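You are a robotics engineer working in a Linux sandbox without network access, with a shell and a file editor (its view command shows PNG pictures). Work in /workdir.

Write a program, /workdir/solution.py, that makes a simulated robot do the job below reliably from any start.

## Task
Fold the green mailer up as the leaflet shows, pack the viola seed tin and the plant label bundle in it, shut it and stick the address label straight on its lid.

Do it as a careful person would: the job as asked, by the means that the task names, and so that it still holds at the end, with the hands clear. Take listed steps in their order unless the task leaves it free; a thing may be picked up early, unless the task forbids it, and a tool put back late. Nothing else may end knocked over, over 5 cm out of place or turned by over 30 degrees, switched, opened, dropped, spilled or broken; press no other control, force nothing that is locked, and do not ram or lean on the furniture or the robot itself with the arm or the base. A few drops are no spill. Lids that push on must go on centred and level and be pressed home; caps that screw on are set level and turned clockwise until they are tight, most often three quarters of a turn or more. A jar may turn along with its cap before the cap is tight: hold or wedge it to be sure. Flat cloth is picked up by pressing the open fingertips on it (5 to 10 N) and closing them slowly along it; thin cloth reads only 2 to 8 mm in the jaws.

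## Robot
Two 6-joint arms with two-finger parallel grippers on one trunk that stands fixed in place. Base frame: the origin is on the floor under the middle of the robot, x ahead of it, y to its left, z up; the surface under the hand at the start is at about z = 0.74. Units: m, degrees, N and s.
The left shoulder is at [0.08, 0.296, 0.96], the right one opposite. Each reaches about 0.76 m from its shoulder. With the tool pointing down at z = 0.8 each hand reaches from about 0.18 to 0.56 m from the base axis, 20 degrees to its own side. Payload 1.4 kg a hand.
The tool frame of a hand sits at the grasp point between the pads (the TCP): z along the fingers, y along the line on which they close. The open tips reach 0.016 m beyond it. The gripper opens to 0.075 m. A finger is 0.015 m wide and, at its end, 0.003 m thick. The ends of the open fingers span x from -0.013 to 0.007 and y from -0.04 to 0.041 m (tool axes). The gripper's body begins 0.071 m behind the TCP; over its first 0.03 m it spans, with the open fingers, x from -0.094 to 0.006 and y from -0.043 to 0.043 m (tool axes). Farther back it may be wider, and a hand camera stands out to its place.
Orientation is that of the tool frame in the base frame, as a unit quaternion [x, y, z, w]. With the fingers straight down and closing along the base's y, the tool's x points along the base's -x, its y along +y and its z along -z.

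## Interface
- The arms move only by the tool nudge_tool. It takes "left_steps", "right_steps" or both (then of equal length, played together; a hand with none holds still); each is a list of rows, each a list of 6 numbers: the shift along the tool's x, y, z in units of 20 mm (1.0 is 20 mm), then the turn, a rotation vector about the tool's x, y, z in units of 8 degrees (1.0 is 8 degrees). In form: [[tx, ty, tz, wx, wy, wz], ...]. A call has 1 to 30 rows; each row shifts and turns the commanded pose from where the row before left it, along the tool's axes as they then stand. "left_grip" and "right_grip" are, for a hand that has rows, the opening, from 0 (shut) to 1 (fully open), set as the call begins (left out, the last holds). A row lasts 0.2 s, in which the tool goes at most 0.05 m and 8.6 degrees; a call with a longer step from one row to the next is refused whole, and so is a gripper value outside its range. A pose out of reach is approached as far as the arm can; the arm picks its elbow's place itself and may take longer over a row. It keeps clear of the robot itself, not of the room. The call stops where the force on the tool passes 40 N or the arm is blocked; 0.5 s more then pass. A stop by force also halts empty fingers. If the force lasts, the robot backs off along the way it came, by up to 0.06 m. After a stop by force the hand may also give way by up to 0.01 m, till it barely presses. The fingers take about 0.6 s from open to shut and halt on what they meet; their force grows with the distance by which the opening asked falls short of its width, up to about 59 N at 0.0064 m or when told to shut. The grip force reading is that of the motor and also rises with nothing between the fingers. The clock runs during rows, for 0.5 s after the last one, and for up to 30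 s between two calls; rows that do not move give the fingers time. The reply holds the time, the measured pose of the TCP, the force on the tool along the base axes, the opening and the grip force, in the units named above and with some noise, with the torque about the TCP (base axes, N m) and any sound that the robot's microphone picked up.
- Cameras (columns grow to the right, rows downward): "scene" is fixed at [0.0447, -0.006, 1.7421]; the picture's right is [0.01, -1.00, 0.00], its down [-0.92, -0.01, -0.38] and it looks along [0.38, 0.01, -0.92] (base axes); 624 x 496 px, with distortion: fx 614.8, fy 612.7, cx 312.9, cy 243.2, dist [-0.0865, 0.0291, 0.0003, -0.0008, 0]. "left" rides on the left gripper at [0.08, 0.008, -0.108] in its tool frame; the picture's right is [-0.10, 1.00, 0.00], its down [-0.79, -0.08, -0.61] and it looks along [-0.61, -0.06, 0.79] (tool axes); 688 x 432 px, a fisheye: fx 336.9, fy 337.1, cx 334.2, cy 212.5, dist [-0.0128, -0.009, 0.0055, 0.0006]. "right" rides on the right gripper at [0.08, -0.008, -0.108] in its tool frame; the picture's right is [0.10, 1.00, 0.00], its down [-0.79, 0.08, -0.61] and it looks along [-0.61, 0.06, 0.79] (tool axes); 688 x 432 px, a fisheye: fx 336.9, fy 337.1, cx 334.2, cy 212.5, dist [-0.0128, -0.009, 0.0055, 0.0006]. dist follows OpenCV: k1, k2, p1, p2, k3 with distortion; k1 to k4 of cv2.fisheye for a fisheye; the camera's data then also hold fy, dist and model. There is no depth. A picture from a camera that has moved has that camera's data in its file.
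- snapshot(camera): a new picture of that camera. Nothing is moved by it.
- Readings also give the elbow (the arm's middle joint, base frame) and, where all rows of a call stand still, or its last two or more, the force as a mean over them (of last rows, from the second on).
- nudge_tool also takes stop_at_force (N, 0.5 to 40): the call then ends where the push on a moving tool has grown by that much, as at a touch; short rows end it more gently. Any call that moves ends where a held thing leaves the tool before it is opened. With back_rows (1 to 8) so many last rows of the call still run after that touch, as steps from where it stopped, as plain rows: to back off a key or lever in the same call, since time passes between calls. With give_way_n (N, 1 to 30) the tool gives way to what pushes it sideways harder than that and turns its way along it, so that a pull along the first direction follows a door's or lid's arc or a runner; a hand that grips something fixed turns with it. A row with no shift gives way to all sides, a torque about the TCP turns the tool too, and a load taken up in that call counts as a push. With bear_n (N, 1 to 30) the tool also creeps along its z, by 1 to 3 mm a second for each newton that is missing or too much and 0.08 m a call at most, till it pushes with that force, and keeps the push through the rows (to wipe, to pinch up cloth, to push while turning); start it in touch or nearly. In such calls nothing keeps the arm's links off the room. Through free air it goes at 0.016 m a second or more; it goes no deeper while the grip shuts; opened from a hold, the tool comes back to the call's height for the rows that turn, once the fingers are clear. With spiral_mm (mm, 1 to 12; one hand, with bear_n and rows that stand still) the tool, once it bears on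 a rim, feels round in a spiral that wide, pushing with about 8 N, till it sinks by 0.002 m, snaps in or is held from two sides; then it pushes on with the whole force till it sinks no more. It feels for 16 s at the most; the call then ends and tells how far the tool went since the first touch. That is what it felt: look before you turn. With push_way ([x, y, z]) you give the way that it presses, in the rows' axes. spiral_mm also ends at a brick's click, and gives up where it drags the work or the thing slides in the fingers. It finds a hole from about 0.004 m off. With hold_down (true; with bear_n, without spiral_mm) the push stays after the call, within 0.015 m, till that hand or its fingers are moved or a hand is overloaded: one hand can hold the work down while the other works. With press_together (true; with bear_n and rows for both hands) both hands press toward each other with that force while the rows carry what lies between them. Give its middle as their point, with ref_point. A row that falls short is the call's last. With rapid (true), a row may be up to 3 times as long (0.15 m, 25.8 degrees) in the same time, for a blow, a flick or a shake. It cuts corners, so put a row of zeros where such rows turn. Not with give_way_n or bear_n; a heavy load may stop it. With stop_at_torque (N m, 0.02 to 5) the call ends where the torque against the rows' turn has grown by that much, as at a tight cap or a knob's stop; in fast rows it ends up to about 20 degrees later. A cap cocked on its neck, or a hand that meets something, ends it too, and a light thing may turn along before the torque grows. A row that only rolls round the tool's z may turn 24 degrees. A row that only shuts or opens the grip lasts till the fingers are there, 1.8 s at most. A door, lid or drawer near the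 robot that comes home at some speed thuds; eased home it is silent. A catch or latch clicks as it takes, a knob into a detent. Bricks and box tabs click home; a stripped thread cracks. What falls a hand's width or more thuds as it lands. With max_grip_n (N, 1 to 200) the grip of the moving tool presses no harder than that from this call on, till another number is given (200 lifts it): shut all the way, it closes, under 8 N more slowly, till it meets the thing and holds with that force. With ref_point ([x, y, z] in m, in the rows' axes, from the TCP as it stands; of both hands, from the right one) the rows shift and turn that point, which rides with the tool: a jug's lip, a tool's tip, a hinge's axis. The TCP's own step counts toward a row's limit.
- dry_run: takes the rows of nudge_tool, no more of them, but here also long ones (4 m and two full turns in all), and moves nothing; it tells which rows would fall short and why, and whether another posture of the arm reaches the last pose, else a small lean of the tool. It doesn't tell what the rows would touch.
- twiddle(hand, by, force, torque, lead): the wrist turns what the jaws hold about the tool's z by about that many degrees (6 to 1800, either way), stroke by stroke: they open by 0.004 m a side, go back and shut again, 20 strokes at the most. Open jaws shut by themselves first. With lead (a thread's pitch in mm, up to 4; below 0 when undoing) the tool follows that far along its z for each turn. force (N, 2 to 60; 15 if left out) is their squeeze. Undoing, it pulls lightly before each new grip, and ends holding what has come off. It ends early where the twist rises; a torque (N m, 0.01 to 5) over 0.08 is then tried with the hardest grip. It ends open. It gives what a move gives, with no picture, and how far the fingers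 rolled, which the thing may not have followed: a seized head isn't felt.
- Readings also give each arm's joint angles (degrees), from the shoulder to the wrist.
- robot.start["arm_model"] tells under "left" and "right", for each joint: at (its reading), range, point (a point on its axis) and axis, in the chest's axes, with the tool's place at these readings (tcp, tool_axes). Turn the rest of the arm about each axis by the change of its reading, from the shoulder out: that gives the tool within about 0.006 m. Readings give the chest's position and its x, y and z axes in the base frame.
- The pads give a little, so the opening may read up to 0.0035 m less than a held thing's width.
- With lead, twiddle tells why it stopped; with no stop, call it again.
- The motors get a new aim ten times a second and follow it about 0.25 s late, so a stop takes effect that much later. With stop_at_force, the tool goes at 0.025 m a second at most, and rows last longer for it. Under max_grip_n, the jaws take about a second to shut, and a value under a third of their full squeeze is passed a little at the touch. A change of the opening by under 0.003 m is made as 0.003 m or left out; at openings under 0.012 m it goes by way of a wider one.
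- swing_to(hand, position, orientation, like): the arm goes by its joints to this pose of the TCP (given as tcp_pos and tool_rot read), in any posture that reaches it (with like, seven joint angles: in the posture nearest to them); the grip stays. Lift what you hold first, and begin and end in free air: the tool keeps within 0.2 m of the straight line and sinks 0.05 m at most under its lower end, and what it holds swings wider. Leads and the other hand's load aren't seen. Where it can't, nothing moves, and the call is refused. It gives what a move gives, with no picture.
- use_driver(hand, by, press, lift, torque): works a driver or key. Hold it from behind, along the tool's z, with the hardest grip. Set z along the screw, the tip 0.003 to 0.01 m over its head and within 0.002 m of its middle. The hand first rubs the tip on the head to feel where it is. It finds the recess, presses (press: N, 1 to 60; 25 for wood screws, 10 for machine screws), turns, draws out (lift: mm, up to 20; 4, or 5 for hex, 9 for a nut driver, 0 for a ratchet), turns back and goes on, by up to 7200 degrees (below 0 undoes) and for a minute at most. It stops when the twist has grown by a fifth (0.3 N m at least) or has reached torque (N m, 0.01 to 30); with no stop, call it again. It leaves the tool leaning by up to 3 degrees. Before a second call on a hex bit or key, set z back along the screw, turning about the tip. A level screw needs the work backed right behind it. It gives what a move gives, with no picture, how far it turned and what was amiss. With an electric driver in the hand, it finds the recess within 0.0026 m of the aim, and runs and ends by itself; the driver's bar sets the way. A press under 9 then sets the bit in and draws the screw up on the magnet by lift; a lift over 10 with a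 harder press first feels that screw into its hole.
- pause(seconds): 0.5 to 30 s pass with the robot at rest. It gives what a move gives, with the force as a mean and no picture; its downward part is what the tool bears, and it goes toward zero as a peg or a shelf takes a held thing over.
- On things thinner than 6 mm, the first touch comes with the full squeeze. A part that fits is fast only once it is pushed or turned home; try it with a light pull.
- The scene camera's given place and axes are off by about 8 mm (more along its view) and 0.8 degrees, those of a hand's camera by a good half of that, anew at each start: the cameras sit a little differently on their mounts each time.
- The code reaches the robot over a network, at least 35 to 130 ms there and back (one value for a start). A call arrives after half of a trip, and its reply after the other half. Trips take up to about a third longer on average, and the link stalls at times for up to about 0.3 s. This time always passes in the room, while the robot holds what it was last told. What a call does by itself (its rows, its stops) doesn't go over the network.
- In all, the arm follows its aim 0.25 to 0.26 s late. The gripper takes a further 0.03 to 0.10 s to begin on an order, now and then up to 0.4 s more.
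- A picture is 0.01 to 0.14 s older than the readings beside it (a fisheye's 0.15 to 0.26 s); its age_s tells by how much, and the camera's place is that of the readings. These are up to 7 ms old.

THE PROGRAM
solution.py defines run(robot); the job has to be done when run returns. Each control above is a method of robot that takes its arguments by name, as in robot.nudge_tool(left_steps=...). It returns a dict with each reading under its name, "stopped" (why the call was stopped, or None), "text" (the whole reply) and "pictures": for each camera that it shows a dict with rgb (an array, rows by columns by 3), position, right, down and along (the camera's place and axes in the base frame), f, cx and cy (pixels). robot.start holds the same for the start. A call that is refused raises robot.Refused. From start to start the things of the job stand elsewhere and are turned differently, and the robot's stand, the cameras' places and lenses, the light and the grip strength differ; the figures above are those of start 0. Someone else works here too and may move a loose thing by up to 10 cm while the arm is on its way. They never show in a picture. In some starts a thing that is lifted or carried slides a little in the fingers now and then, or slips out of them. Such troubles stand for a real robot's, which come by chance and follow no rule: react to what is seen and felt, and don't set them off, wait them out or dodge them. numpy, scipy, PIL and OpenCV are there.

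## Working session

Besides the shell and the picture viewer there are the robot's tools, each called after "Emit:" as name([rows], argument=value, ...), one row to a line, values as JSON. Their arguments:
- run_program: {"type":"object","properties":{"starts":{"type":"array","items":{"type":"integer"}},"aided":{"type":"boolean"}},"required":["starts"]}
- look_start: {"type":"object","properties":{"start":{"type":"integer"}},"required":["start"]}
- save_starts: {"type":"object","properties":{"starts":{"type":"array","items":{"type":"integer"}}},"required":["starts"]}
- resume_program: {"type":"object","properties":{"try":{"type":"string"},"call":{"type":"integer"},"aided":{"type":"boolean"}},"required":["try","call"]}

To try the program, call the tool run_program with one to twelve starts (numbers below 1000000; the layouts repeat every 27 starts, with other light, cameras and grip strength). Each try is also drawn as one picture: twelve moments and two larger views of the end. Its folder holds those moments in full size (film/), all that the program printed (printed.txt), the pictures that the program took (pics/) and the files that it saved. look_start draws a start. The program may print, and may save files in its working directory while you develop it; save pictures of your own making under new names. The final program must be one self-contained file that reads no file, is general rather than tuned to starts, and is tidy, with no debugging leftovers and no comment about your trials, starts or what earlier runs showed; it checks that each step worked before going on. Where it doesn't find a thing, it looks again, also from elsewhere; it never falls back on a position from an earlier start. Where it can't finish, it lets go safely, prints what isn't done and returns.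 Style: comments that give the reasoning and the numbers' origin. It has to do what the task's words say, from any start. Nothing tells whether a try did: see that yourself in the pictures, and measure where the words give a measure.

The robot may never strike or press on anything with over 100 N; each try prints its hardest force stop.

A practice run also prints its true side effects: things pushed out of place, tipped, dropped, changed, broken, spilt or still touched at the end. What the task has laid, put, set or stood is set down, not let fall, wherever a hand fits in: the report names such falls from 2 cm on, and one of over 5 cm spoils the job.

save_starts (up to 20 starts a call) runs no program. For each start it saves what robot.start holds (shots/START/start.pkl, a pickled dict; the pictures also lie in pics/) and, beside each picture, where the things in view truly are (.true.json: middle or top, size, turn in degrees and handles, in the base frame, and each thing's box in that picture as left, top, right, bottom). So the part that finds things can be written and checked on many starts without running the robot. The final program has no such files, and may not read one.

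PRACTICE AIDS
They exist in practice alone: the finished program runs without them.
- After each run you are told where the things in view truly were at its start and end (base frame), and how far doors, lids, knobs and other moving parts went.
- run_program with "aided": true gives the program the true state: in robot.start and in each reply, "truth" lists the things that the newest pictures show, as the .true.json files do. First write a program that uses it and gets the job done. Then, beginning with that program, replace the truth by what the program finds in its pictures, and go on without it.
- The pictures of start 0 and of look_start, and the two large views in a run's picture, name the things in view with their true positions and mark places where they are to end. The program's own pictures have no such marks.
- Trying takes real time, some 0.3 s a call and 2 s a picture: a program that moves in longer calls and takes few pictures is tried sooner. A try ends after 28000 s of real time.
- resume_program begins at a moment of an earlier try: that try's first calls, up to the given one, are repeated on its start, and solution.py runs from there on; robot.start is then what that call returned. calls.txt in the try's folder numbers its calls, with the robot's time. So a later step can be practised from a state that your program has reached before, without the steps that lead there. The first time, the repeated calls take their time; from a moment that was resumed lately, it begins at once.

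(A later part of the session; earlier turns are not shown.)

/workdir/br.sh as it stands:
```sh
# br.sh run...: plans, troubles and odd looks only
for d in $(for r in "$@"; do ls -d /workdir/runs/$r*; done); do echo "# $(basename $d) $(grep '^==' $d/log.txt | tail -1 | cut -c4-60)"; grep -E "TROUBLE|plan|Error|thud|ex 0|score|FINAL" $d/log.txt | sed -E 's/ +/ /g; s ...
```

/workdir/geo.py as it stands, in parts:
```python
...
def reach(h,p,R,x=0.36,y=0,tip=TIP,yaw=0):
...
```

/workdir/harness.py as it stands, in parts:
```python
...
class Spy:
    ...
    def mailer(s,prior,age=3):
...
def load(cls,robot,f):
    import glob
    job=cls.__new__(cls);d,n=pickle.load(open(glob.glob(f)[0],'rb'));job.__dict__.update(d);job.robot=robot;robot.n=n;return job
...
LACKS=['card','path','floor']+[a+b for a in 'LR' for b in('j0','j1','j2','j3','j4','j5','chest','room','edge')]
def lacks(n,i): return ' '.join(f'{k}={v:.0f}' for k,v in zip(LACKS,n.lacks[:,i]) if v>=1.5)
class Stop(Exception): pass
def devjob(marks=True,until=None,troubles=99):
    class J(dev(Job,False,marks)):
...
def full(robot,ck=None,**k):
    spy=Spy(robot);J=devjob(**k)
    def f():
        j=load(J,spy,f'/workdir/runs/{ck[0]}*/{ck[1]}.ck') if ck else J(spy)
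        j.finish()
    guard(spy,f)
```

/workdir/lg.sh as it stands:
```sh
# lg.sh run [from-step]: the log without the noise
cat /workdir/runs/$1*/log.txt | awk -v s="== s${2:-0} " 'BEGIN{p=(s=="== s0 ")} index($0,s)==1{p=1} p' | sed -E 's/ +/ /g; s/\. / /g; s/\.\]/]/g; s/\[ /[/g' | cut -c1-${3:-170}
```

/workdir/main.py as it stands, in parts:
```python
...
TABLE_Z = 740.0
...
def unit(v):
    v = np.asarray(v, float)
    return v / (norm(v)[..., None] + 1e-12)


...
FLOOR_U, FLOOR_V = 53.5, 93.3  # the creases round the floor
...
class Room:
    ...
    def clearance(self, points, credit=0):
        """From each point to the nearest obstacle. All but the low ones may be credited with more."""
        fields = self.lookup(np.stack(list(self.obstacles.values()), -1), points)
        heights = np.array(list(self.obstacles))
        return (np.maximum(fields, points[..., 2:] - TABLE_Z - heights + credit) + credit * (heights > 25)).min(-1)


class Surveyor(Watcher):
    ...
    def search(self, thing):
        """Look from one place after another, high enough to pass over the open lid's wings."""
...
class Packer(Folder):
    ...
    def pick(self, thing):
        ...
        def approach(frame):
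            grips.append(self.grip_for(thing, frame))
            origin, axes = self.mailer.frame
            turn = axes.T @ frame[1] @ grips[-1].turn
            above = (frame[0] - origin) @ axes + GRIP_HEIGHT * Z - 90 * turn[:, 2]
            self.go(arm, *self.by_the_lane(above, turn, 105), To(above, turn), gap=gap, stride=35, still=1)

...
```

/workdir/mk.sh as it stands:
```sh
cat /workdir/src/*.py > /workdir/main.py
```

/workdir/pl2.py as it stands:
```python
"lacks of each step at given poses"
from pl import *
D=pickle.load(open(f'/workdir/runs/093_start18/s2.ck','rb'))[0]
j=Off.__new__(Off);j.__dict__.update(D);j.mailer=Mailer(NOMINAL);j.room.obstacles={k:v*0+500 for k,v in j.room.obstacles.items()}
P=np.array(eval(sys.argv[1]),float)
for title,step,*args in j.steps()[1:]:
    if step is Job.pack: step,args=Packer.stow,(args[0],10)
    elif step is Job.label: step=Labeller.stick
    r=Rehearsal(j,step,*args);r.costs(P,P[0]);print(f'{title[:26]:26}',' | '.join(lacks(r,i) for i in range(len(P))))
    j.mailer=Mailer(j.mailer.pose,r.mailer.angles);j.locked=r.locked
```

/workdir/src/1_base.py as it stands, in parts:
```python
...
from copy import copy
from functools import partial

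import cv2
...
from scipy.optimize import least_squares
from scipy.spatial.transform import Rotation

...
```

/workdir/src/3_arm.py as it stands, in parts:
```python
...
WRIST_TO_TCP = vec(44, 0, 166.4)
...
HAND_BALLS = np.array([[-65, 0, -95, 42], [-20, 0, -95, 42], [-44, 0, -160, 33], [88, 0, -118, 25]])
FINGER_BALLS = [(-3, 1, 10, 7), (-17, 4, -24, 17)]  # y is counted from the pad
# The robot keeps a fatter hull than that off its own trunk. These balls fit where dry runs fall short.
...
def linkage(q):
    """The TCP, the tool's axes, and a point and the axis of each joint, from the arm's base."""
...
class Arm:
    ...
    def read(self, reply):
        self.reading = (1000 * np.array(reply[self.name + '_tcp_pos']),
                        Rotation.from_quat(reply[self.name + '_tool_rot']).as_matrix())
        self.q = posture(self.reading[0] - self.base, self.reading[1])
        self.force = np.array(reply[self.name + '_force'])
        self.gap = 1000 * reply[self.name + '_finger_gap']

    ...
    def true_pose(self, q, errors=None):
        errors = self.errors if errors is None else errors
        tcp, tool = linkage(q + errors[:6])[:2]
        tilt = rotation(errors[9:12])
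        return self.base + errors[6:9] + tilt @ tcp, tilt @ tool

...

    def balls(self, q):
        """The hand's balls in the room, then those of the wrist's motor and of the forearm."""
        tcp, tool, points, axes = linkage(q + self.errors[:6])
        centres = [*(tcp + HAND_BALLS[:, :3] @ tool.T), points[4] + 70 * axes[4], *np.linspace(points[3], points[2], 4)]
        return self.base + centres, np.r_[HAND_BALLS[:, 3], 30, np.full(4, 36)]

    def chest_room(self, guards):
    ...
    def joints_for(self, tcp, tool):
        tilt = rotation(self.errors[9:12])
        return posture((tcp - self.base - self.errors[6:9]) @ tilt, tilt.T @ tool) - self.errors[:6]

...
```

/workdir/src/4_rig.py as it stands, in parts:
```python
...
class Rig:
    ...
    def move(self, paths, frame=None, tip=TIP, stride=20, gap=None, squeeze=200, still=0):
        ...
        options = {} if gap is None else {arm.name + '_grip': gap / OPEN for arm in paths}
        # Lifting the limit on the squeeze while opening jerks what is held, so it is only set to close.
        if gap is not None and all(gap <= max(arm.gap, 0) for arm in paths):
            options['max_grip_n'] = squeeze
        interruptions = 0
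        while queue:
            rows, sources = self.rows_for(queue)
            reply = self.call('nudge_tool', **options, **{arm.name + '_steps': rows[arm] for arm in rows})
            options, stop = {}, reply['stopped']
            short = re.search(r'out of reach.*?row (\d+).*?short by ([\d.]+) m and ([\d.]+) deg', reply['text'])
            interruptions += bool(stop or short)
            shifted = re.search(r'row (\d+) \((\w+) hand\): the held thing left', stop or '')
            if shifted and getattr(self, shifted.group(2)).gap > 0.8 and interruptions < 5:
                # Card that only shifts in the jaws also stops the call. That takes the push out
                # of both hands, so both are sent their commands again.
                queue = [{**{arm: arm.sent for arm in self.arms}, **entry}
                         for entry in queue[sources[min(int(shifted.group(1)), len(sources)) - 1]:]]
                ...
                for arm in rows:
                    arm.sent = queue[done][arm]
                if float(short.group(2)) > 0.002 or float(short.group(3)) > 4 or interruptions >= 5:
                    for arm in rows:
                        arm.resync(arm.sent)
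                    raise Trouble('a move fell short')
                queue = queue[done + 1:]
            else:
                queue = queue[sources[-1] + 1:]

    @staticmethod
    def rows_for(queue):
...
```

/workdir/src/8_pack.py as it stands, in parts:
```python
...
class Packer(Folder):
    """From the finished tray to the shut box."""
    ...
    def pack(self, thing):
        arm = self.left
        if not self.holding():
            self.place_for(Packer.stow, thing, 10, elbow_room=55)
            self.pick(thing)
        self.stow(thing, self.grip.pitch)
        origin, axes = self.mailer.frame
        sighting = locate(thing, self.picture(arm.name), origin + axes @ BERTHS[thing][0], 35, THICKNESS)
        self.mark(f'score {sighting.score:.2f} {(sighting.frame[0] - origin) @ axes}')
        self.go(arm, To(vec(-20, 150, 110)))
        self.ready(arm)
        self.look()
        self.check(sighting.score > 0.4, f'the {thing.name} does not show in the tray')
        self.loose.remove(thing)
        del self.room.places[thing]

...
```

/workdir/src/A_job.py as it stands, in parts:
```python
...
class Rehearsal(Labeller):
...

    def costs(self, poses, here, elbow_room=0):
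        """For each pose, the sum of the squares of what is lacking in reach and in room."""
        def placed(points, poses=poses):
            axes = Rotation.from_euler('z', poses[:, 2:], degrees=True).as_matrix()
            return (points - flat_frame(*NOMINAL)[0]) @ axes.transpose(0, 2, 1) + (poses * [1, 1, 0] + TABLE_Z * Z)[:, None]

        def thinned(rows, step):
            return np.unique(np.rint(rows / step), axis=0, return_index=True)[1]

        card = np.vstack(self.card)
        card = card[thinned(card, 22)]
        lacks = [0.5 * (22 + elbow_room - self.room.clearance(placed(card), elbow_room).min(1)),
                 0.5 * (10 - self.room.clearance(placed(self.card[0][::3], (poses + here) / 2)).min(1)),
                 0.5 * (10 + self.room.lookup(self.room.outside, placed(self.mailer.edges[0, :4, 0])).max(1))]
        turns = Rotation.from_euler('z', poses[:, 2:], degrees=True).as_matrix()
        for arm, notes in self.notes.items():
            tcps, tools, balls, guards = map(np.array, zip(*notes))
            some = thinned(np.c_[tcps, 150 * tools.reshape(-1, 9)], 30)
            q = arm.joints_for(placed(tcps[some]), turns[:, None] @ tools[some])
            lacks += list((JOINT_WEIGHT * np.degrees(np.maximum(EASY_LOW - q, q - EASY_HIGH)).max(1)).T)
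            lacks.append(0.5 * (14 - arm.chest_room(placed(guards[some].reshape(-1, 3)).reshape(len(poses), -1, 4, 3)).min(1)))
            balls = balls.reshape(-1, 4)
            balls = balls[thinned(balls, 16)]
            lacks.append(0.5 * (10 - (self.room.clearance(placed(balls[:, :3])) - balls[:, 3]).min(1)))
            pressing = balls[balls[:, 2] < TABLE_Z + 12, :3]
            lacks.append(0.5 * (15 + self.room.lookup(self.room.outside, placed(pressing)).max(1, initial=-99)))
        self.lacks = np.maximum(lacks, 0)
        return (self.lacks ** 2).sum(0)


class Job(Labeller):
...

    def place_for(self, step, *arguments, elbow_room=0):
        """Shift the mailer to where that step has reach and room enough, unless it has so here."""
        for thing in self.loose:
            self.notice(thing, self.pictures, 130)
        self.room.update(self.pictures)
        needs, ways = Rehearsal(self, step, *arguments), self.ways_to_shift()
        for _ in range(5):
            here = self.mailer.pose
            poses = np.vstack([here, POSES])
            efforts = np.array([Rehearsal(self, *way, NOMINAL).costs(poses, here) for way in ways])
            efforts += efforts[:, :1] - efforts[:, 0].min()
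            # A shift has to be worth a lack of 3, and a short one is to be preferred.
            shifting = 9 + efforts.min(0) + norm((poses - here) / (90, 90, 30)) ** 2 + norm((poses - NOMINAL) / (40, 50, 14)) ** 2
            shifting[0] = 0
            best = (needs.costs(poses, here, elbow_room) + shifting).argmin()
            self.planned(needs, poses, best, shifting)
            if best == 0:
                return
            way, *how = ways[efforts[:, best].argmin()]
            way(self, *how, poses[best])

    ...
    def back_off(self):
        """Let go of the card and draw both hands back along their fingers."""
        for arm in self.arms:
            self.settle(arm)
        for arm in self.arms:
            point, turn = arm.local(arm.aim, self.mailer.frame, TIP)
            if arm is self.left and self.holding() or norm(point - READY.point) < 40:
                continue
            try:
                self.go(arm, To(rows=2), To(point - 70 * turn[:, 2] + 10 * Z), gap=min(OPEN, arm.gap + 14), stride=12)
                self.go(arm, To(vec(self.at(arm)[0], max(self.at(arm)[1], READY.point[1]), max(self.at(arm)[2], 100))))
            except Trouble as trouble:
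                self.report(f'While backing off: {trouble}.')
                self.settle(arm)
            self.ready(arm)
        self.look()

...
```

Emit:
resume_program(try="093_start18", call=93, aided=true)

```text
start 18: the program ran to its end; ended at 1114 s after 445 calls; force stops 1, the hardest at 40 N; side effects: none; picture: runs/096_start18/film.png
truly, at the start (base frame, m): green mailer middle [0.361, 0.026, 0.741], turned -80.0 degrees; viola seed tin middle [0.336, 0.333, 0.748], turned -84.0 degrees; green mailer inside top [0.365, 0.027, 0.743], turned -80.0 degrees; plant label bundle middle [0.573, 0.271, 0.748], turned 88.0 degrees; address label middle [0.583, -0.3, 0.815], turned -84.0 degrees; green mailer left inner wall middle [0.327, 0.214, 0.741], turned to 0.0 degrees (shut 90.0, open 0.0); green mailer left wall top middle [0.333, 0.182, 0.741], turned to 0.0 degrees (shut 90.0, open 0.0); green mailer left outer wall middle [0.339, 0.148, 0.741], turned to -0.0 degrees (shut 90.0, open 0.0); green mailer left front ear middle [0.259, 0.123, 0.741], turned to -0.0 degrees (shut 90.0, open 0.0); green mailer left back ear middle [0.422, 0.152, 0.741], turned to 0.0 degrees (shut 90.0, open 0.0); green mailer right front ear middle [0.3, -0.1, 0.741], turned to -0.0 degrees (shut 90.0, open 0.0); green mailer front wall middle [0.278, 0.011, 0.741], turned to 0.0 degrees (shut 90.0, open 0.0); green mailer right outer wall middle [0.383, -0.096, 0.741], turned to -0.0 degrees (shut 90.0, open 0.0); green mailer right wall top middle [0.389, -0.129, 0.741], turned to 0.0 degrees (shut 90.0, open 0.0); green mailer right inner wall middle [0.395, -0.162, 0.741], turned to 0.0 degrees (shut 90.0, open 0.0); green mailer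 left lid wing middle [0.506, 0.158, 0.741], turned to 0.0 degrees (shut 90.0, open 0.0)
truly, at the end (base frame, m): address label middle [0.395, 0.007, 0.802], turned -86.0 degrees; green mailer right wall top middle [0.398, -0.066, 0.802], turned to 92.3 degrees (shut 90.0, open 0.0); green mailer left wall top middle [0.386, 0.114, 0.803], turned to 84.1 degrees (shut 90.0, open 0.0); green mailer right outer wall middle [0.398, -0.069, 0.772], turned to 89.6 degrees (shut 90.0, open 0.0); green mailer left outer wall middle [0.385, 0.118, 0.772], turned to 89.6 degrees (shut 90.0, open 0.0); green mailer right inner wall middle [0.398, -0.062, 0.772], turned to 87.0 degrees (shut 90.0, open 0.0); green mailer right lid wing middle [0.398, -0.054, 0.778], turned to 97.9 degrees (shut 90.0, open 0.0); green mailer left inner wall middle [0.386, 0.11, 0.773], turned to 95.2 degrees (shut 90.0, open 0.0); green mailer left lid wing middle [0.387, 0.106, 0.778], turned to 89.1 degrees (shut 90.0, open 0.0); green mailer lid middle [0.392, 0.024, 0.8], turned to 91.5 degrees (shut 90.0, open 0.0); green mailer front wall middle [0.338, 0.021, 0.772], turned to 89.3 degrees (shut 90.0, open 0.0); green mailer tuck flap middle [0.341, 0.021, 0.771], turned to 88.1 degrees (shut 90.0, open 0.0); green mailer back wall middle [0.445, 0.028, 0.772], turned to 91.1 degrees (shut 90.0, open 0.0); label feeder middle [0.623, -0.296, 0.777], turned -84.0 degrees; pink blotter middle [0.323, 0.535, 0.751], turned -91.0 degrees; cover card middle [0.408, 0.535, 0.751], turned -89.0 degrees
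truly, parts that move: green mailer left inner wall turns from 90 (shut) to 0 (open) degrees: 0 at the start, -0.1 to 108.7 on the way, 95.2 at the end; green mailer left wall top turns from 90 (shut) to 0 (open) degrees: 0 at the start, -0.3 to 97.4 on the way, 84.1 at the end; green mailer left outer wall turns from 90 (shut) to 0 (open) degrees: -0 at the start, -6.9 to 90.4 on the way, 89.6 at the end; green mailer left front ear turns from 90 (shut) to 0 (open) degrees: -0 at the start, -33.3 to 164.7 on the way, 89.5 at the end; green mailer left back ear turns from 90 (shut) to 0 (open) degrees: 0 at the start, -29.8 to 166.3 on the way, 89.5 at the end; green mailer right front ear turns from 90 (shut) to 0 (open) degrees: -0 at the start, -27.9 to 145.9 on the way, 89.5 at the end; green mailer front wall turns from 90 (shut) to 0 (open) degrees: 0 at the start, 0 to 146.9 on the way, 89.3 at the end; green mailer right outer wall turns from 90 (shut) to 0 (open) degrees: -0 at the start, -0.2 to 90.4 on the way, 89.6 at the end
163 While trying to fold the front wall: a move stopped in row 1 (right hand): the force on the tool passed its limit at 40 N (the readings are from after the stop); the commanded pose is now the measured one.
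The mailer is folded, packed, shut and labelled.
```

```bash
cd /workdir && sh br.sh 096; sh lg.sh 096 6
```

```text
# 096_start18 s14 stick on the label call 507 clock 1040.7
 plan [362 22 10] Lchest=15 -> [390 0 8] shift 9
 plan [387 2 10] Lj5=2 Lchest=15 -> [400 -20 0] shift 10
163 TROUBLE fold the front wall: a move stopped in row 1 (right hand): the force on the tool passed its limit at 40 N (the readings are from after the
376 score 0.79 [22.5 -17 2.8] | d [4 3] 0 L[-2 -11 103][1 -1 1]g42.2
396 score 0.85 [-24 -7 2.8] | d [1 6] 1 L[-23 -4 96][-2 1 -2]g27.5
 plan [447 -12 1] Rj2=15 Rj3=9 -> [410 0 0] shift 9
 plan [413 -3 0] Lj2=15 Lj3=7 -> [390 20 4] shift 9
538 LOOK [394 21 4] llw=90 rlw=90 rwt=82 riw=98 ex 0.76
== s6 fold the left side wall call 237 clock 550.9
241 LOOK [430 -15 -1] ERR lbe=106(100)
243 seat fw=93 rbe=102 lbe=100 lfe=99 | d [1 2] -1 L[-62 63 46][-6 1 0]g0.0 R[6 35 4][-1 2 1]g41.1
248 pinched fw=88 llw=12 tf=0 | d [1 2] -1 L[87 100 109][-1 -1 -4]g2.4 R[6 34 4][-1 2 1]g41.1
250 seat l=15 bw=88 llw=-10 | d [-2 3] 2 L[41 104 113][6 3 -3]g2.4 R[5 34 4][-2 1 1]g40.8
255 LOOK [429 -13 1] fw=91 l=7 lbe=107 rbe=107 llw=-4 ERR lbe=107(100)
262 edge9 fw=88 rbe=102 lbe=100 | d [-1 2] 0 L[4 182 16][-5 -2 2]g75.1 R[4 32 5][-2 -3 2]g41.1
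265 prised liw=17 | d [-2 1] 0 L[3 121 91][-5 -12 0]g75.1 R[6 35 5][-1 0 2]g41.1
268 LOOK [429 -12 1] fw=91 lbe=105 rbe=107 lwt=8 liw=8 ERR lwt=8(-0) liw=8(17)
272 pinched fw=88 rbe=102 liw=28 lbe=100 | d [-2 2] 0 L[-3 191 25][-3 -2 -1]g2.4 R[6 35 5][0 -1 2]g41.1
274 top row=3 bw=85 low=76 lwt=1 liw=15 | d [1 -0] -1 L[-1 100 112][-1 7 4]g2.4 R[7 35 6][1 -1 3]g41.1
279 LOOK [431 -11 1] fw=91 lbe=106 rbe=107 low=37 lwt=5
284 LOOK [432 -11 1] lfe=102 rbe=103 row=-0
287 arc low=90 lwt=94 liw=43 lbe=94 lfe=95 | d [-2 2] 0 L[2 96 42][-1 6 -8]g50.0 R[0 131 7][2 1 4]g40.8
290 down fw=88 lwt=97 liw=52 lbe=90 lfe=90 | d [-2 2] 0 L[1 75 24][2 -2 6]g36.0 R[0 131 7][2 1 4]g40.8
292 squeezed lwt=71 liw=109 | d [-0 2] 0 L[4 89 25][4 -1 10]g8.5 R[1 131 7][2 1 4]g40.8
295 10 lwt=77 liw=104 | d [-0 2] 0 L[2 89 22][2 -1 8]g9.2 R[1 131 7][3 1 4]g40.8
 ! 296 heard: click, click
297 16 lwt=80 liw=100 | d [-0 2] 0 L[2 89 20][2 -1 6]g9.2 R[1 131 7][3 1 4]g40.8
305 LOOK [433 -12 1] fw=91 bw=88
== s7 fold the right side wall call 305 clock 654.3
309 pinched fw=88 | d [-1 -1] 0 L[-11 87 32][4 -2 2]g8.8
312 LOOK [433 -17 1] POSE [1.1 -3.4 -0.1]
319 edge9 | d [-0 3] 0 L[-14 88 30][1 -6 0]g8.8 R[3 182 14][-5 -2 0]g75.1
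322 prised row=18 riw=23 rwt=36 | d [-0 4] 0 L[-13 91 29][2 -3 -1]g8.8 R[3 132 87][-5 0 -3]g75.1
325 LOOK [435 -17 1] fw=91 rbe=107 row=3 rwt=15 riw=5 POSE [1.9 -3.6 0 ]
329 pinched row=-0 riw=15 fw=88 rwt=20 | d [-1 3] 0 L[-13 90 30][3 -4 0]g8.8 R[-2 192 28][-2 0 2]g2.4
331 top row=77 riw=4 rfe=88 rwt=10 | d [2 6] 1 L[-13 91 29][3 -4 -1]g8.8 R[3 97 118][3 5 10]g2.4
336 LOOK [438 -15 2] fw=91 rbe=103 row=38 riw=11
339 arc row=90 riw=24 fw=88 rbe=101 rwt=92 | d [-1 1] 0 L[-14 87 29][4 -6 -1]g8.8 R[4 97 47][1 8 -3]g50.7
342 down riw=46 lwt=83 rbe=93 rwt=99 | d [-1 0] 0 L[-14 87 29][4 -6 -1]g8.8 R[6 78 26][7 1 9]g35.7
344 squeezed riw=112 rbe=90 liw=97 rwt=68 | d [-0 2] 0 L[-14 87 29][5 -5 -1]g8.8 R[8 90 28][8 0 13]g8.8
347 10 | d [-0 1] 0 L[-14 87 29][5 -5 -1]g8.8 R[7 92 24][7 2 10]g8.8
 ! 348 heard: click, click
349 16 riw=100 rwt=80 | d [-0 1] 0 L[-14 87 29][5 -5 -1]g8.8 R[6 92 22][6 2 8]g8.8
358 LOOK [440 -17 2] fw=92
== s8 pack the seed tin call 358 clock 728.7
363 gripped fw=89 | d [-2 3] 0 L[-93 351 4][-2 0 -3]g54.4
367 above | d [-1 3] 0 L[-4 -10 85][-2 0 -2]g54.1
369 seated | d [-1 3] 0 L[15 -14 24][0 -4 9]g54.1
372 pushed | d [4 3] 0 L[16 -11 20][-1 -1 2]g42.2
376 score 0.79 [22.5 -17 2.8] | d [4 3] 0 L[-2 -11 103][1 -1 1]g42.2
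381 LOOK [445 -17 2] fw=92
== s9 pack the label bundle call 381 clock 766.4
386 gripped fw=89 | d [-1 3] 0 L[144 284 9][5 -2 2]g22.8
390 above | d [-1 3] 0 L[-24 -5 77][-2 0 -6]g21.8
 ! 391 the left forearm leant on something, up to 5 N
392 seated | d [2 7] 2 L[-26 -8 13][-1 -3 4]g21.8
396 score 0.85 [-24 -7 2.8] | d [1 6] 1 L[-23 -4 96][-2 1 -2]g27.5
401 LOOK [447 -13 3] fw=92
== s10 fold the tuck flap call 401 clock 802.0
405 pinched fw=89 | d [-1 4] 0 R[-12 89 32][3 0 2]g8.8
408 LOOK [447 -11 4] fw=92
412 pinched fw=89 llw=2 tf=14 | d [2 2] -2 L[30 54 197][-1 -1 1]g3.1 R[-14 90 28][2 -1 -2]g8.8
414 top l=-3 riw=86 llw=-4 rwt=95 tf=112 | d [-4 -1] -6 L[12 57 164][-17 2 27]g12.2 R[-20 92 23][-4 1 -7]g10.2
424 LOOK [445 -14 0] l=4 tf=73 llw=-1 rwt=82 riw=98
== s11 fold the left wing call 424 clock 862.7
428 pinched riw=87 rwt=94 | d [-1 4] 0 R[-12 89 31][3 0 1]g8.8
431 LOOK [445 -13 0] fw=92 rwt=82 riw=98 POSE [0.9 -3.7 -0.1]
434 wing l=-2 riw=86 fw=89 llw=169 rwt=94 tf=67 | d [-0 4] 0 L[47 47 123][12 0 9]g0.0 R[-15 90 27][1 0 -3]g8.8
442 LOOK [447 -12 1] fw=92 l=3 tf=71 llw=103 rwt=82 riw=98 POSE [0.6 -3.8 0.2]
== s12 fold the right wing call 442 clock 909.4
 plan [447 -12 1] Rj2=15 Rj3=9 -> [410 0 0] shift 9
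446 pinched riw=86 fw=89 llw=88 rwt=93 | d [1 -0] 0 L[-11 87 32][4 -3 2]g8.8
453 LOOK [410 1 0] fw=92 llw=96 rwt=82 riw=98 ERR llw=96(88)
457 pinched fw=89 llw=88 rwt=93 | d [-0 -0] 0 L[-11 88 32][4 -2 2]g8.8
460 LOOK [411 -3 0] fw=92 llw=96 rwt=82 POSE [0.7 -3.6 0.2] ERR llw=96(88)
463 wing l=-3 riw=87 fw=89 rlw=163 llw=87 rwt=92 tf=66 | d [-1 3] -1 L[-14 92 29][2 -2 -1]g8.8 R[46 48 120][11 2 6]g0.0
471 LOOK [413 -3 0] fw=92 l=3 rlw=100 rwt=82 riw=98
== s13 shut the lid call 471 clock 973.5
 plan [413 -3 0] Lj2=15 Lj3=7 -> [390 20 4] shift 9
475 pinched fw=90 rwt=92 | d [0 -0] 0 L[-10 88 33][5 -1 3]g8.8
482 LOOK [392 20 3] fw=92 rwt=82
485 press l=21 fw=90 rwt=92 tf=116 | d [0 2] 0 L[19 6 146][-16 1 -12]g40.1
487 43 l=27 bw=91 | d [1 2] 0 L[-5 5 128][7 0 3]g40.5
 ! 488 stopped in row 3 (left hand): the held thing left the tool; the commanded pose is now the measured one
490 fork l=50 tf=112 | d [6 2] -1 L[-19 6 112][-4 2 -2]g26.9
492 60 l=62 riw=87 tf=110 | d [6 2] -1 L[-28 6 95][-4 1 -3]g26.9
494 in l=79 tf=103 | d [7 2] 0 L[-34 6 72][-4 1 -5]g26.5
499 LOOK [394 21 4] l=75 tf=121 rwt=82 riw=98 ERR tf=121(100)
502 pressed l=91 riw=87 rwt=92 tf=88 | d [-2 2] 0 L[-31 12 60][0 2 -4]g0.0
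507 LOOK [394 22 4] tf=97 rwt=82 riw=98 ERR tf=97(88)
== s14 stick on the label call 507 clock 1040.7
512 pinched riw=87 rwt=92 tf=88 | d [-1 1] 0 R[146 341 86][7 0 9]g0.3
515 over | d [-1 1] 0 R[-15 20 114][0 1 -1]g0.3
517 touch | d [-1 1] 0 R[-15 20 101][-1 1 -1]g0.3
519 down | d [-1 1] 0 R[-28 19 66][1 0 1]g0.3
522 pinned | d [-1 1] 0 L[9 -16 66][-2 -1 5]g0.0 R[-28 19 66][1 0 1]g0.3
525 out | d [-1 1] 0 L[9 -16 66][-2 -1 5]g0.0 R[-59 18 70][1 -1 0]g12.2
538 LOOK [394 21 4] llw=90 rlw=90 rwt=82 riw=98 ex 0.76
```

```bash
cd /workdir && sh lg.sh 096 3 | head -24; python - <<'EOF'
import pickle,numpy as np
L=pickle.load(open('/workdir/runs/096_start18/logs.pkl','rb'))
for name,k,r,n in L:
    if 158<=n<=164 and 'right_force' in r: print(n,name,{a:(len(b) if isinstance(b,list) else b) for a,b in k.items()},r['right_force'],r['left_force'],r['right_tcp_pos'],r['left_tcp_pos'],r['clock'])
    if n==163: print(r['text'][:600]);print(np.round(k.get('right_steps',k.get('left_steps')),2)[:4])
EOF
```

```text
== s3 fold the front wall call 119 clock 230.1
 plan [387 2 10] Lj5=2 Lchest=15 -> [400 -20 0] shift 10
126 LOOK [406 -21 0] l=2 tf=3 llw=-6
130 LOOK [407 -21 1] bw=81
137 edge9 l=6 | d [-0 2] 0 L[-66 102 11][-4 -1 1]g75.1 R[13 38 2][-3 -3 -1]g74.8
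140 prised lfe=74 | d [-1 2] 1 L[-67 68 59][-5 -2 2]g74.5 R[15 40 2][-2 0 -1]g75.1
143 LOOK [407 -21 1] lfe=33 llw=-3
147 pinched lfe=36 | d [-0 1] 0 L[-91 105 13][-3 0 1]g2.0 R[15 41 2][-2 0 -1]g75.1
149 top row=3 fw=100 low=-7 lfe=6 | d [4 1] 4 L[-50 106 39][-4 -2 4]g2.0 R[18 38 4][1 -3 1]g74.5
154 LOOK [412 -19 4] fw=52 bw=77 lfe=27 low=0
158 pinched lfe=17 | d [1 1] 0 L[-70 106 32][0 -2 0]g2.0 R[11 40 3][2 -3 0]g74.8
160 top fw=143 rfe=-19 lfe=-32 | d [-1 0] 0 L[-30 101 29][-5 -3 6]g3.7 R[23 39 3][14 -4 0]g75.1
 ! 163 stopped in row 1 (right hand): the force on the tool passed its limit at 40 N (the readings are from after the stop); the commande
163 TROUBLE While trying to fold the front wall: a move stopped in row 1 (right hand): the force on the tool passed its limit at 40 N (the readings are from after the sto
174 LOOK [418 -19 2] fw=89 lfe=-5 rfe=-12 lbe=-13
178 LOOK [419 -18 2] 
182 pinched lfe=-10 | d [-0 3] 0 L[-57 104 37][-1 -4 1]g2.0 R[16 42 2][-1 1 -1]g75.1
184 top fw=144 rfe=-23 lfe=-33 | d [-0 3] 1 L[-26 101 29][-1 -4 6]g3.4 R[20 40 2][2 0 -1]g74.8
193 LOOK [425 -15 -1] fw=89 lfe=-4 rfe=-14 rbe=-13 row=0
== s4 fold the right ears call 193 clock 407.6
197 LOOK [426 -16 -1] 
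200 front_ear fw=77 rfe=145 | d [-1 3] 0 L[5 34 7][-2 0 4]g41.1 R[-33 65 28][-1 2 1]g0.0
205 LOOK [427 -16 -1] bw=74 rfe=88
208 back_ear bw=68 rbe=169 | d [-1 3] 0 L[5 34 7][-1 0 4]g41.1 R[57 59 34][10 1 5]g0.0
159 nudge_tool {'left_steps': 27} [2.8, 0.1, 14.2] [-3.8, 1.9, 5.0] [0.4249, -0.0494, 0.7582] [0.3706, 0.0931, 0.7733] 311.3
161 pause {'seconds': 20} [2.1, -0.2, 15.4] [-4.7, 1.4, 3.5] [0.4259, -0.0495, 0.7581] [0.3707, 0.092, 0.7721] 332.2
162 nudge_tool {'left_steps': 14} [0.3, -1.1, 16.4] [1.3, 2.7, 1.4] [0.4284, -0.0471, 0.7602] [0.3558, 0.0999, 0.7878] 335.7
163 nudge_tool {'left_grip': 0.6, 'left_steps': 5} [0.1, 0.1, 0.6] [0.1, -0.4, 0.1] [0.4357, -0.0462, 0.7645] [0.3547, 0.099, 0.7879] 336.5
clock: 336.5
left_tcp_pos: [0.3547, 0.099, 0.7879]
left_tool_rot: [0.467, 0.758, -0.304, 0.34]
left_force: [0.1, -0.4, 0.1]
left_wrist_torque: [0.0, 0.02, -0.01]
left_finger_gap: 0.0449
left_grip_force: 0.1
left_joint angles: [19.1, 23.4, 0.0, 143.2, -25.7, 48.9, -29.0]
left_elbow: [0.178, 0.259, 1.2019]
right_tcp_pos: [0.4357, -0.0462, 0.7645]
right_tool_rot: [0.036, 0.96, 0.045, 0.274]
right_force: [0.1, 0.1, 0.6]
right_wrist_torque: [-0.04, -0.05, -0.01]
right_finger_gap: 0.0751
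right_grip_force: 0.1
right_joint angles: [36.3, 38.6, 0.0, 108.6, 4.0, 105.2, 36.7]
right_elbow: [0.2089, -0.190
[[ 0.   -0.   -0.    0.    0.   -0.  ]
 [ 0.    0.    0.    0.   -0.    0.  ]
 [ 0.18 -0.12 -1.09  0.12  0.06 -0.13]
 [ 0.04 -0.01 -1.    0.01  0.01 -0.  ]]
164 swing_to {'hand': 'left', 'position': 3, 'orientation': 4} [-0.6, -0.9, -0.9] [0.3, -0.2, -0.3] [0.4355, -0.046, 0.7645] [0.3545, 0.0988, 0.7879] 337.3
```

View /workdir/runs/096_start18/film/11_1114s.png

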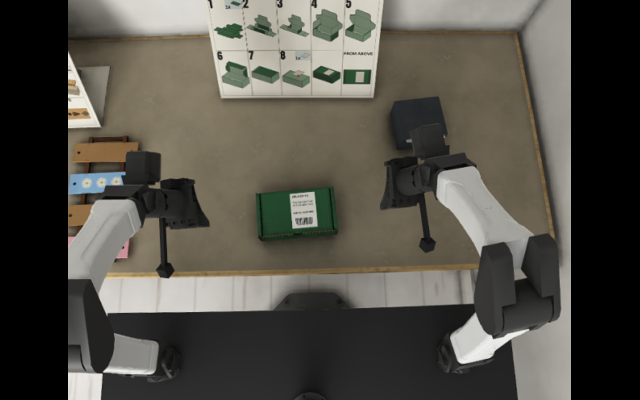

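```bash
cd /workdir && python - <<'EOF'
s=open('/workdir/src/4_rig.py').read()
a=s.index("            options, stop = {}, reply['stopped']");b=s.index("                for arm in self.arms:\n                    arm.sent = arm.reading")
s=s[:a]+'''            stop = reply['stopped']
            short = re.search(r'out of reach.*?row (\\d+).*?short by ([\\d.]+) m and ([\\d.]+) deg', reply['text'])
            interruptions += bool(stop or short)
            where = re.search(r'row (\\d+) \\((left|right) hand\\): the (held thing left|force)', stop or '')
            stopped = where and getattr(self, where.group(2))
            if where and (stopped not in paths and interruptions < 2 if where.group(3) == 'force'
                          else stopped.gap > 0.8 and interruptions < 5):
                # Card that shifts in the jaws stops the call, and so can a jolt to the hand that holds
                # the mailer. That takes the push out of both hands, so both are sent their commands again.
                queue = [{**{arm: arm.sent for arm in self.arms}, **entry}
                         for entry in queue[sources[min(int(where.group(1)), len(sources)) - 1]:]]
'''+s[b:]
s=s.replace('''            else:
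                queue = queue[sources[-1] + 1:]
''','''            else:
                queue, options = queue[sources[-1] + 1:], {}
''')
open('/workdir/src/4_rig.py','w').write(s)
s=open('/workdir/src/3_arm.py').read()
s=s.replace('''    def balls(self, q):
        """The hand's balls in the room, then those of the wrist's motor and of the forearm."""
        tcp, tool, points, axes = linkage(q + self.errors[:6])
        centres = [*(tcp + HAND_BALLS[:, :3] @ tool.T), points[4] + 70 * axes[4], *np.linspace(points[3], points[2], 4)]
        return self.base + centres, np.r_[HAND_BALLS[:, 3], 30, np.full(4, 36)]
''','''    def motor(self, tcp, tool):
        """The middle of the motor that stands out from the wrist, away from the shoulder."""
        centre = tcp - tool @ WRIST_TO_TCP
        return centre + 70 * unit(np.cross(tool[..., 2], np.cross(Z, centre - self.base)))

    def balls(self, q):
        """The hand's balls in the room, then those of the wrist's motor and of the forearm."""
        tcp, tool = self.true_pose(q)
        forearm = self.base + np.linspace(*linkage(q + self.errors[:6])[2][2:4], 4)
        return (np.vstack([tcp + HAND_BALLS[:, :3] @ tool.T, self.motor(tcp, tool), forearm]),
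                np.r_[HAND_BALLS[:, 3], MOTOR_RADIUS, np.full(4, 36)])
''')
s=s.replace("FINGER_BALLS = ","MOTOR_RADIUS = 30\nFINGER_BALLS = ",1)
open('/workdir/src/3_arm.py','w').write(s)
s=open('/workdir/src/A_job.py').read()
s=s.replace('''            q = arm.joints_for(placed(tcps[some]), turns[:, None] @ tools[some])
''','''            hand = placed(tcps[some]), turns[:, None] @ tools[some]
            q, motor = arm.joints_for(*hand), arm.motor(*hand)
''')
s=s.replace('''            lacks.append(0.5 * (10 - (self.room.clearance(placed(balls[:, :3])) - balls[:, 3]).min(1)))
''','''            lacks.append(0.5 * (10 - (self.room.clearance(placed(balls[:, :3])) - balls[:, 3]).min(1)))
            lacks.append(0.5 * (10 + MOTOR_RADIUS - self.room.clearance(motor).min(1)))
            if reaching_in:  # the motor is then at the height of the upright lid
                u, v, z = np.moveaxis((motor - (poses * [1, 1, 0] + TABLE_Z * Z)[:, None]) @ turns, -1, 0)
                lacks.append(0.5 * np.minimum(u + MOTOR_RADIUS - FLOOR_U, np.minimum(250 - z, 160 - abs(v))).max(1))
''')
s=s.replace("def costs(self, poses, here, elbow_room=0):","def costs(self, poses, here, reaching_in=False):")
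s=s.replace("        card = np.vstack(self.card)\n","        card, elbow_room = np.vstack(self.card), 55 * reaching_in\n")
s=s.replace("*arguments, elbow_room=0)","*arguments, reaching_in=False)").replace("needs.costs(poses, here, elbow_room)","needs.costs(poses, here, reaching_in)")
open('/workdir/src/A_job.py','w').write(s)
s=open('/workdir/src/8_pack.py').read()
s=s.replace("elbow_room=55","reaching_in=True")
open('/workdir/src/8_pack.py','w').write(s)
s=open('/workdir/harness.py').read()
s=s.replace("""def lacks(n,i): return ' '.join(f'{k}={v:.0f}' for k,v in zip(LACKS,n.lacks[:,i]) if v>=1.5)""",
"""def lacks(n,i):
    names=['card','path','floor']+[a+b for a in 'LR' for b in('j0','j1','j2','j3','j4','j5','chest','room','motor','lid','edge') if b!='lid' or len(n.lacks)>23]
    return ' '.join(f'{k}={v:.0f}' for k,v in zip(names,n.lacks[:,i]) if v>=1.5)""")
open('/workdir/harness.py','w').write(s)
s=open('/workdir/pl.py').read()
s=s.replace("def lacks(n,i)","def lacks_(n,i)").replace("elbow_room=55","reaching_in=True")
open('/workdir/pl.py','w').write(s)
s=open('/workdir/pl2.py').read()
s=s.replace("r.costs(P,P[0])","r.costs(P,P[0],step is Packer.stow)")
open('/workdir/pl2.py','w').write(s)
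EOF
sh mk.sh; python pl2.py "[(400,10,2),(390,10,22),(380,0,10),(400,-30,10),(445,-13,2)]" | grep pack; cat > solution.py <<'EOF'
import sys;sys.path.insert(0,'/workdir')
from harness import *
def run(robot): full(robot,troubles=2)
EOF
```

```text
pack the seed tin           | Lchest=4 |  |  | 
pack the label bundle      Llid=6 | Lchest=4 Llid=7 | Llid=6 | Llid=8 | Llid=7
```

```bash
cd /workdir && python - <<'EOF'
s=open('/workdir/src/A_job.py').read()
a=s.index("                u, v, z = np.moveaxis((motor");b=s.index("            pressing = ")
s=s[:a]+'''                origin, axes = self.mailer.frame
                beside_lid = (motor - (poses * [1, 1, 0] + TABLE_Z * Z)[:, None]) @ turns @ axes.T + origin
                lacks.append(0.5 * (15 + MOTOR_RADIUS - KDTree(card).query(beside_lid)[0].min(1)))
'''+s[b:]
open('/workdir/src/A_job.py','w').write(s)
s=open('/workdir/src/1_base.py').read()
s=s.replace("from functools import partial\n","").replace("from scipy.spatial.transform","from scipy.spatial import KDTree\nfrom scipy.spatial.transform")
open('/workdir/src/1_base.py','w').write(s)
EOF
sh mk.sh; python pl2.py "[(400,10,2),(390,10,22),(380,0,10),(400,-30,10),(445,-13,2)]" | grep pack
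```

```text
pack the seed tin           | Lchest=4 |  |  | 
pack the label bundle      Llid=10 | Lchest=4 | Llid=6 | Llid=5 | Llid=11
```

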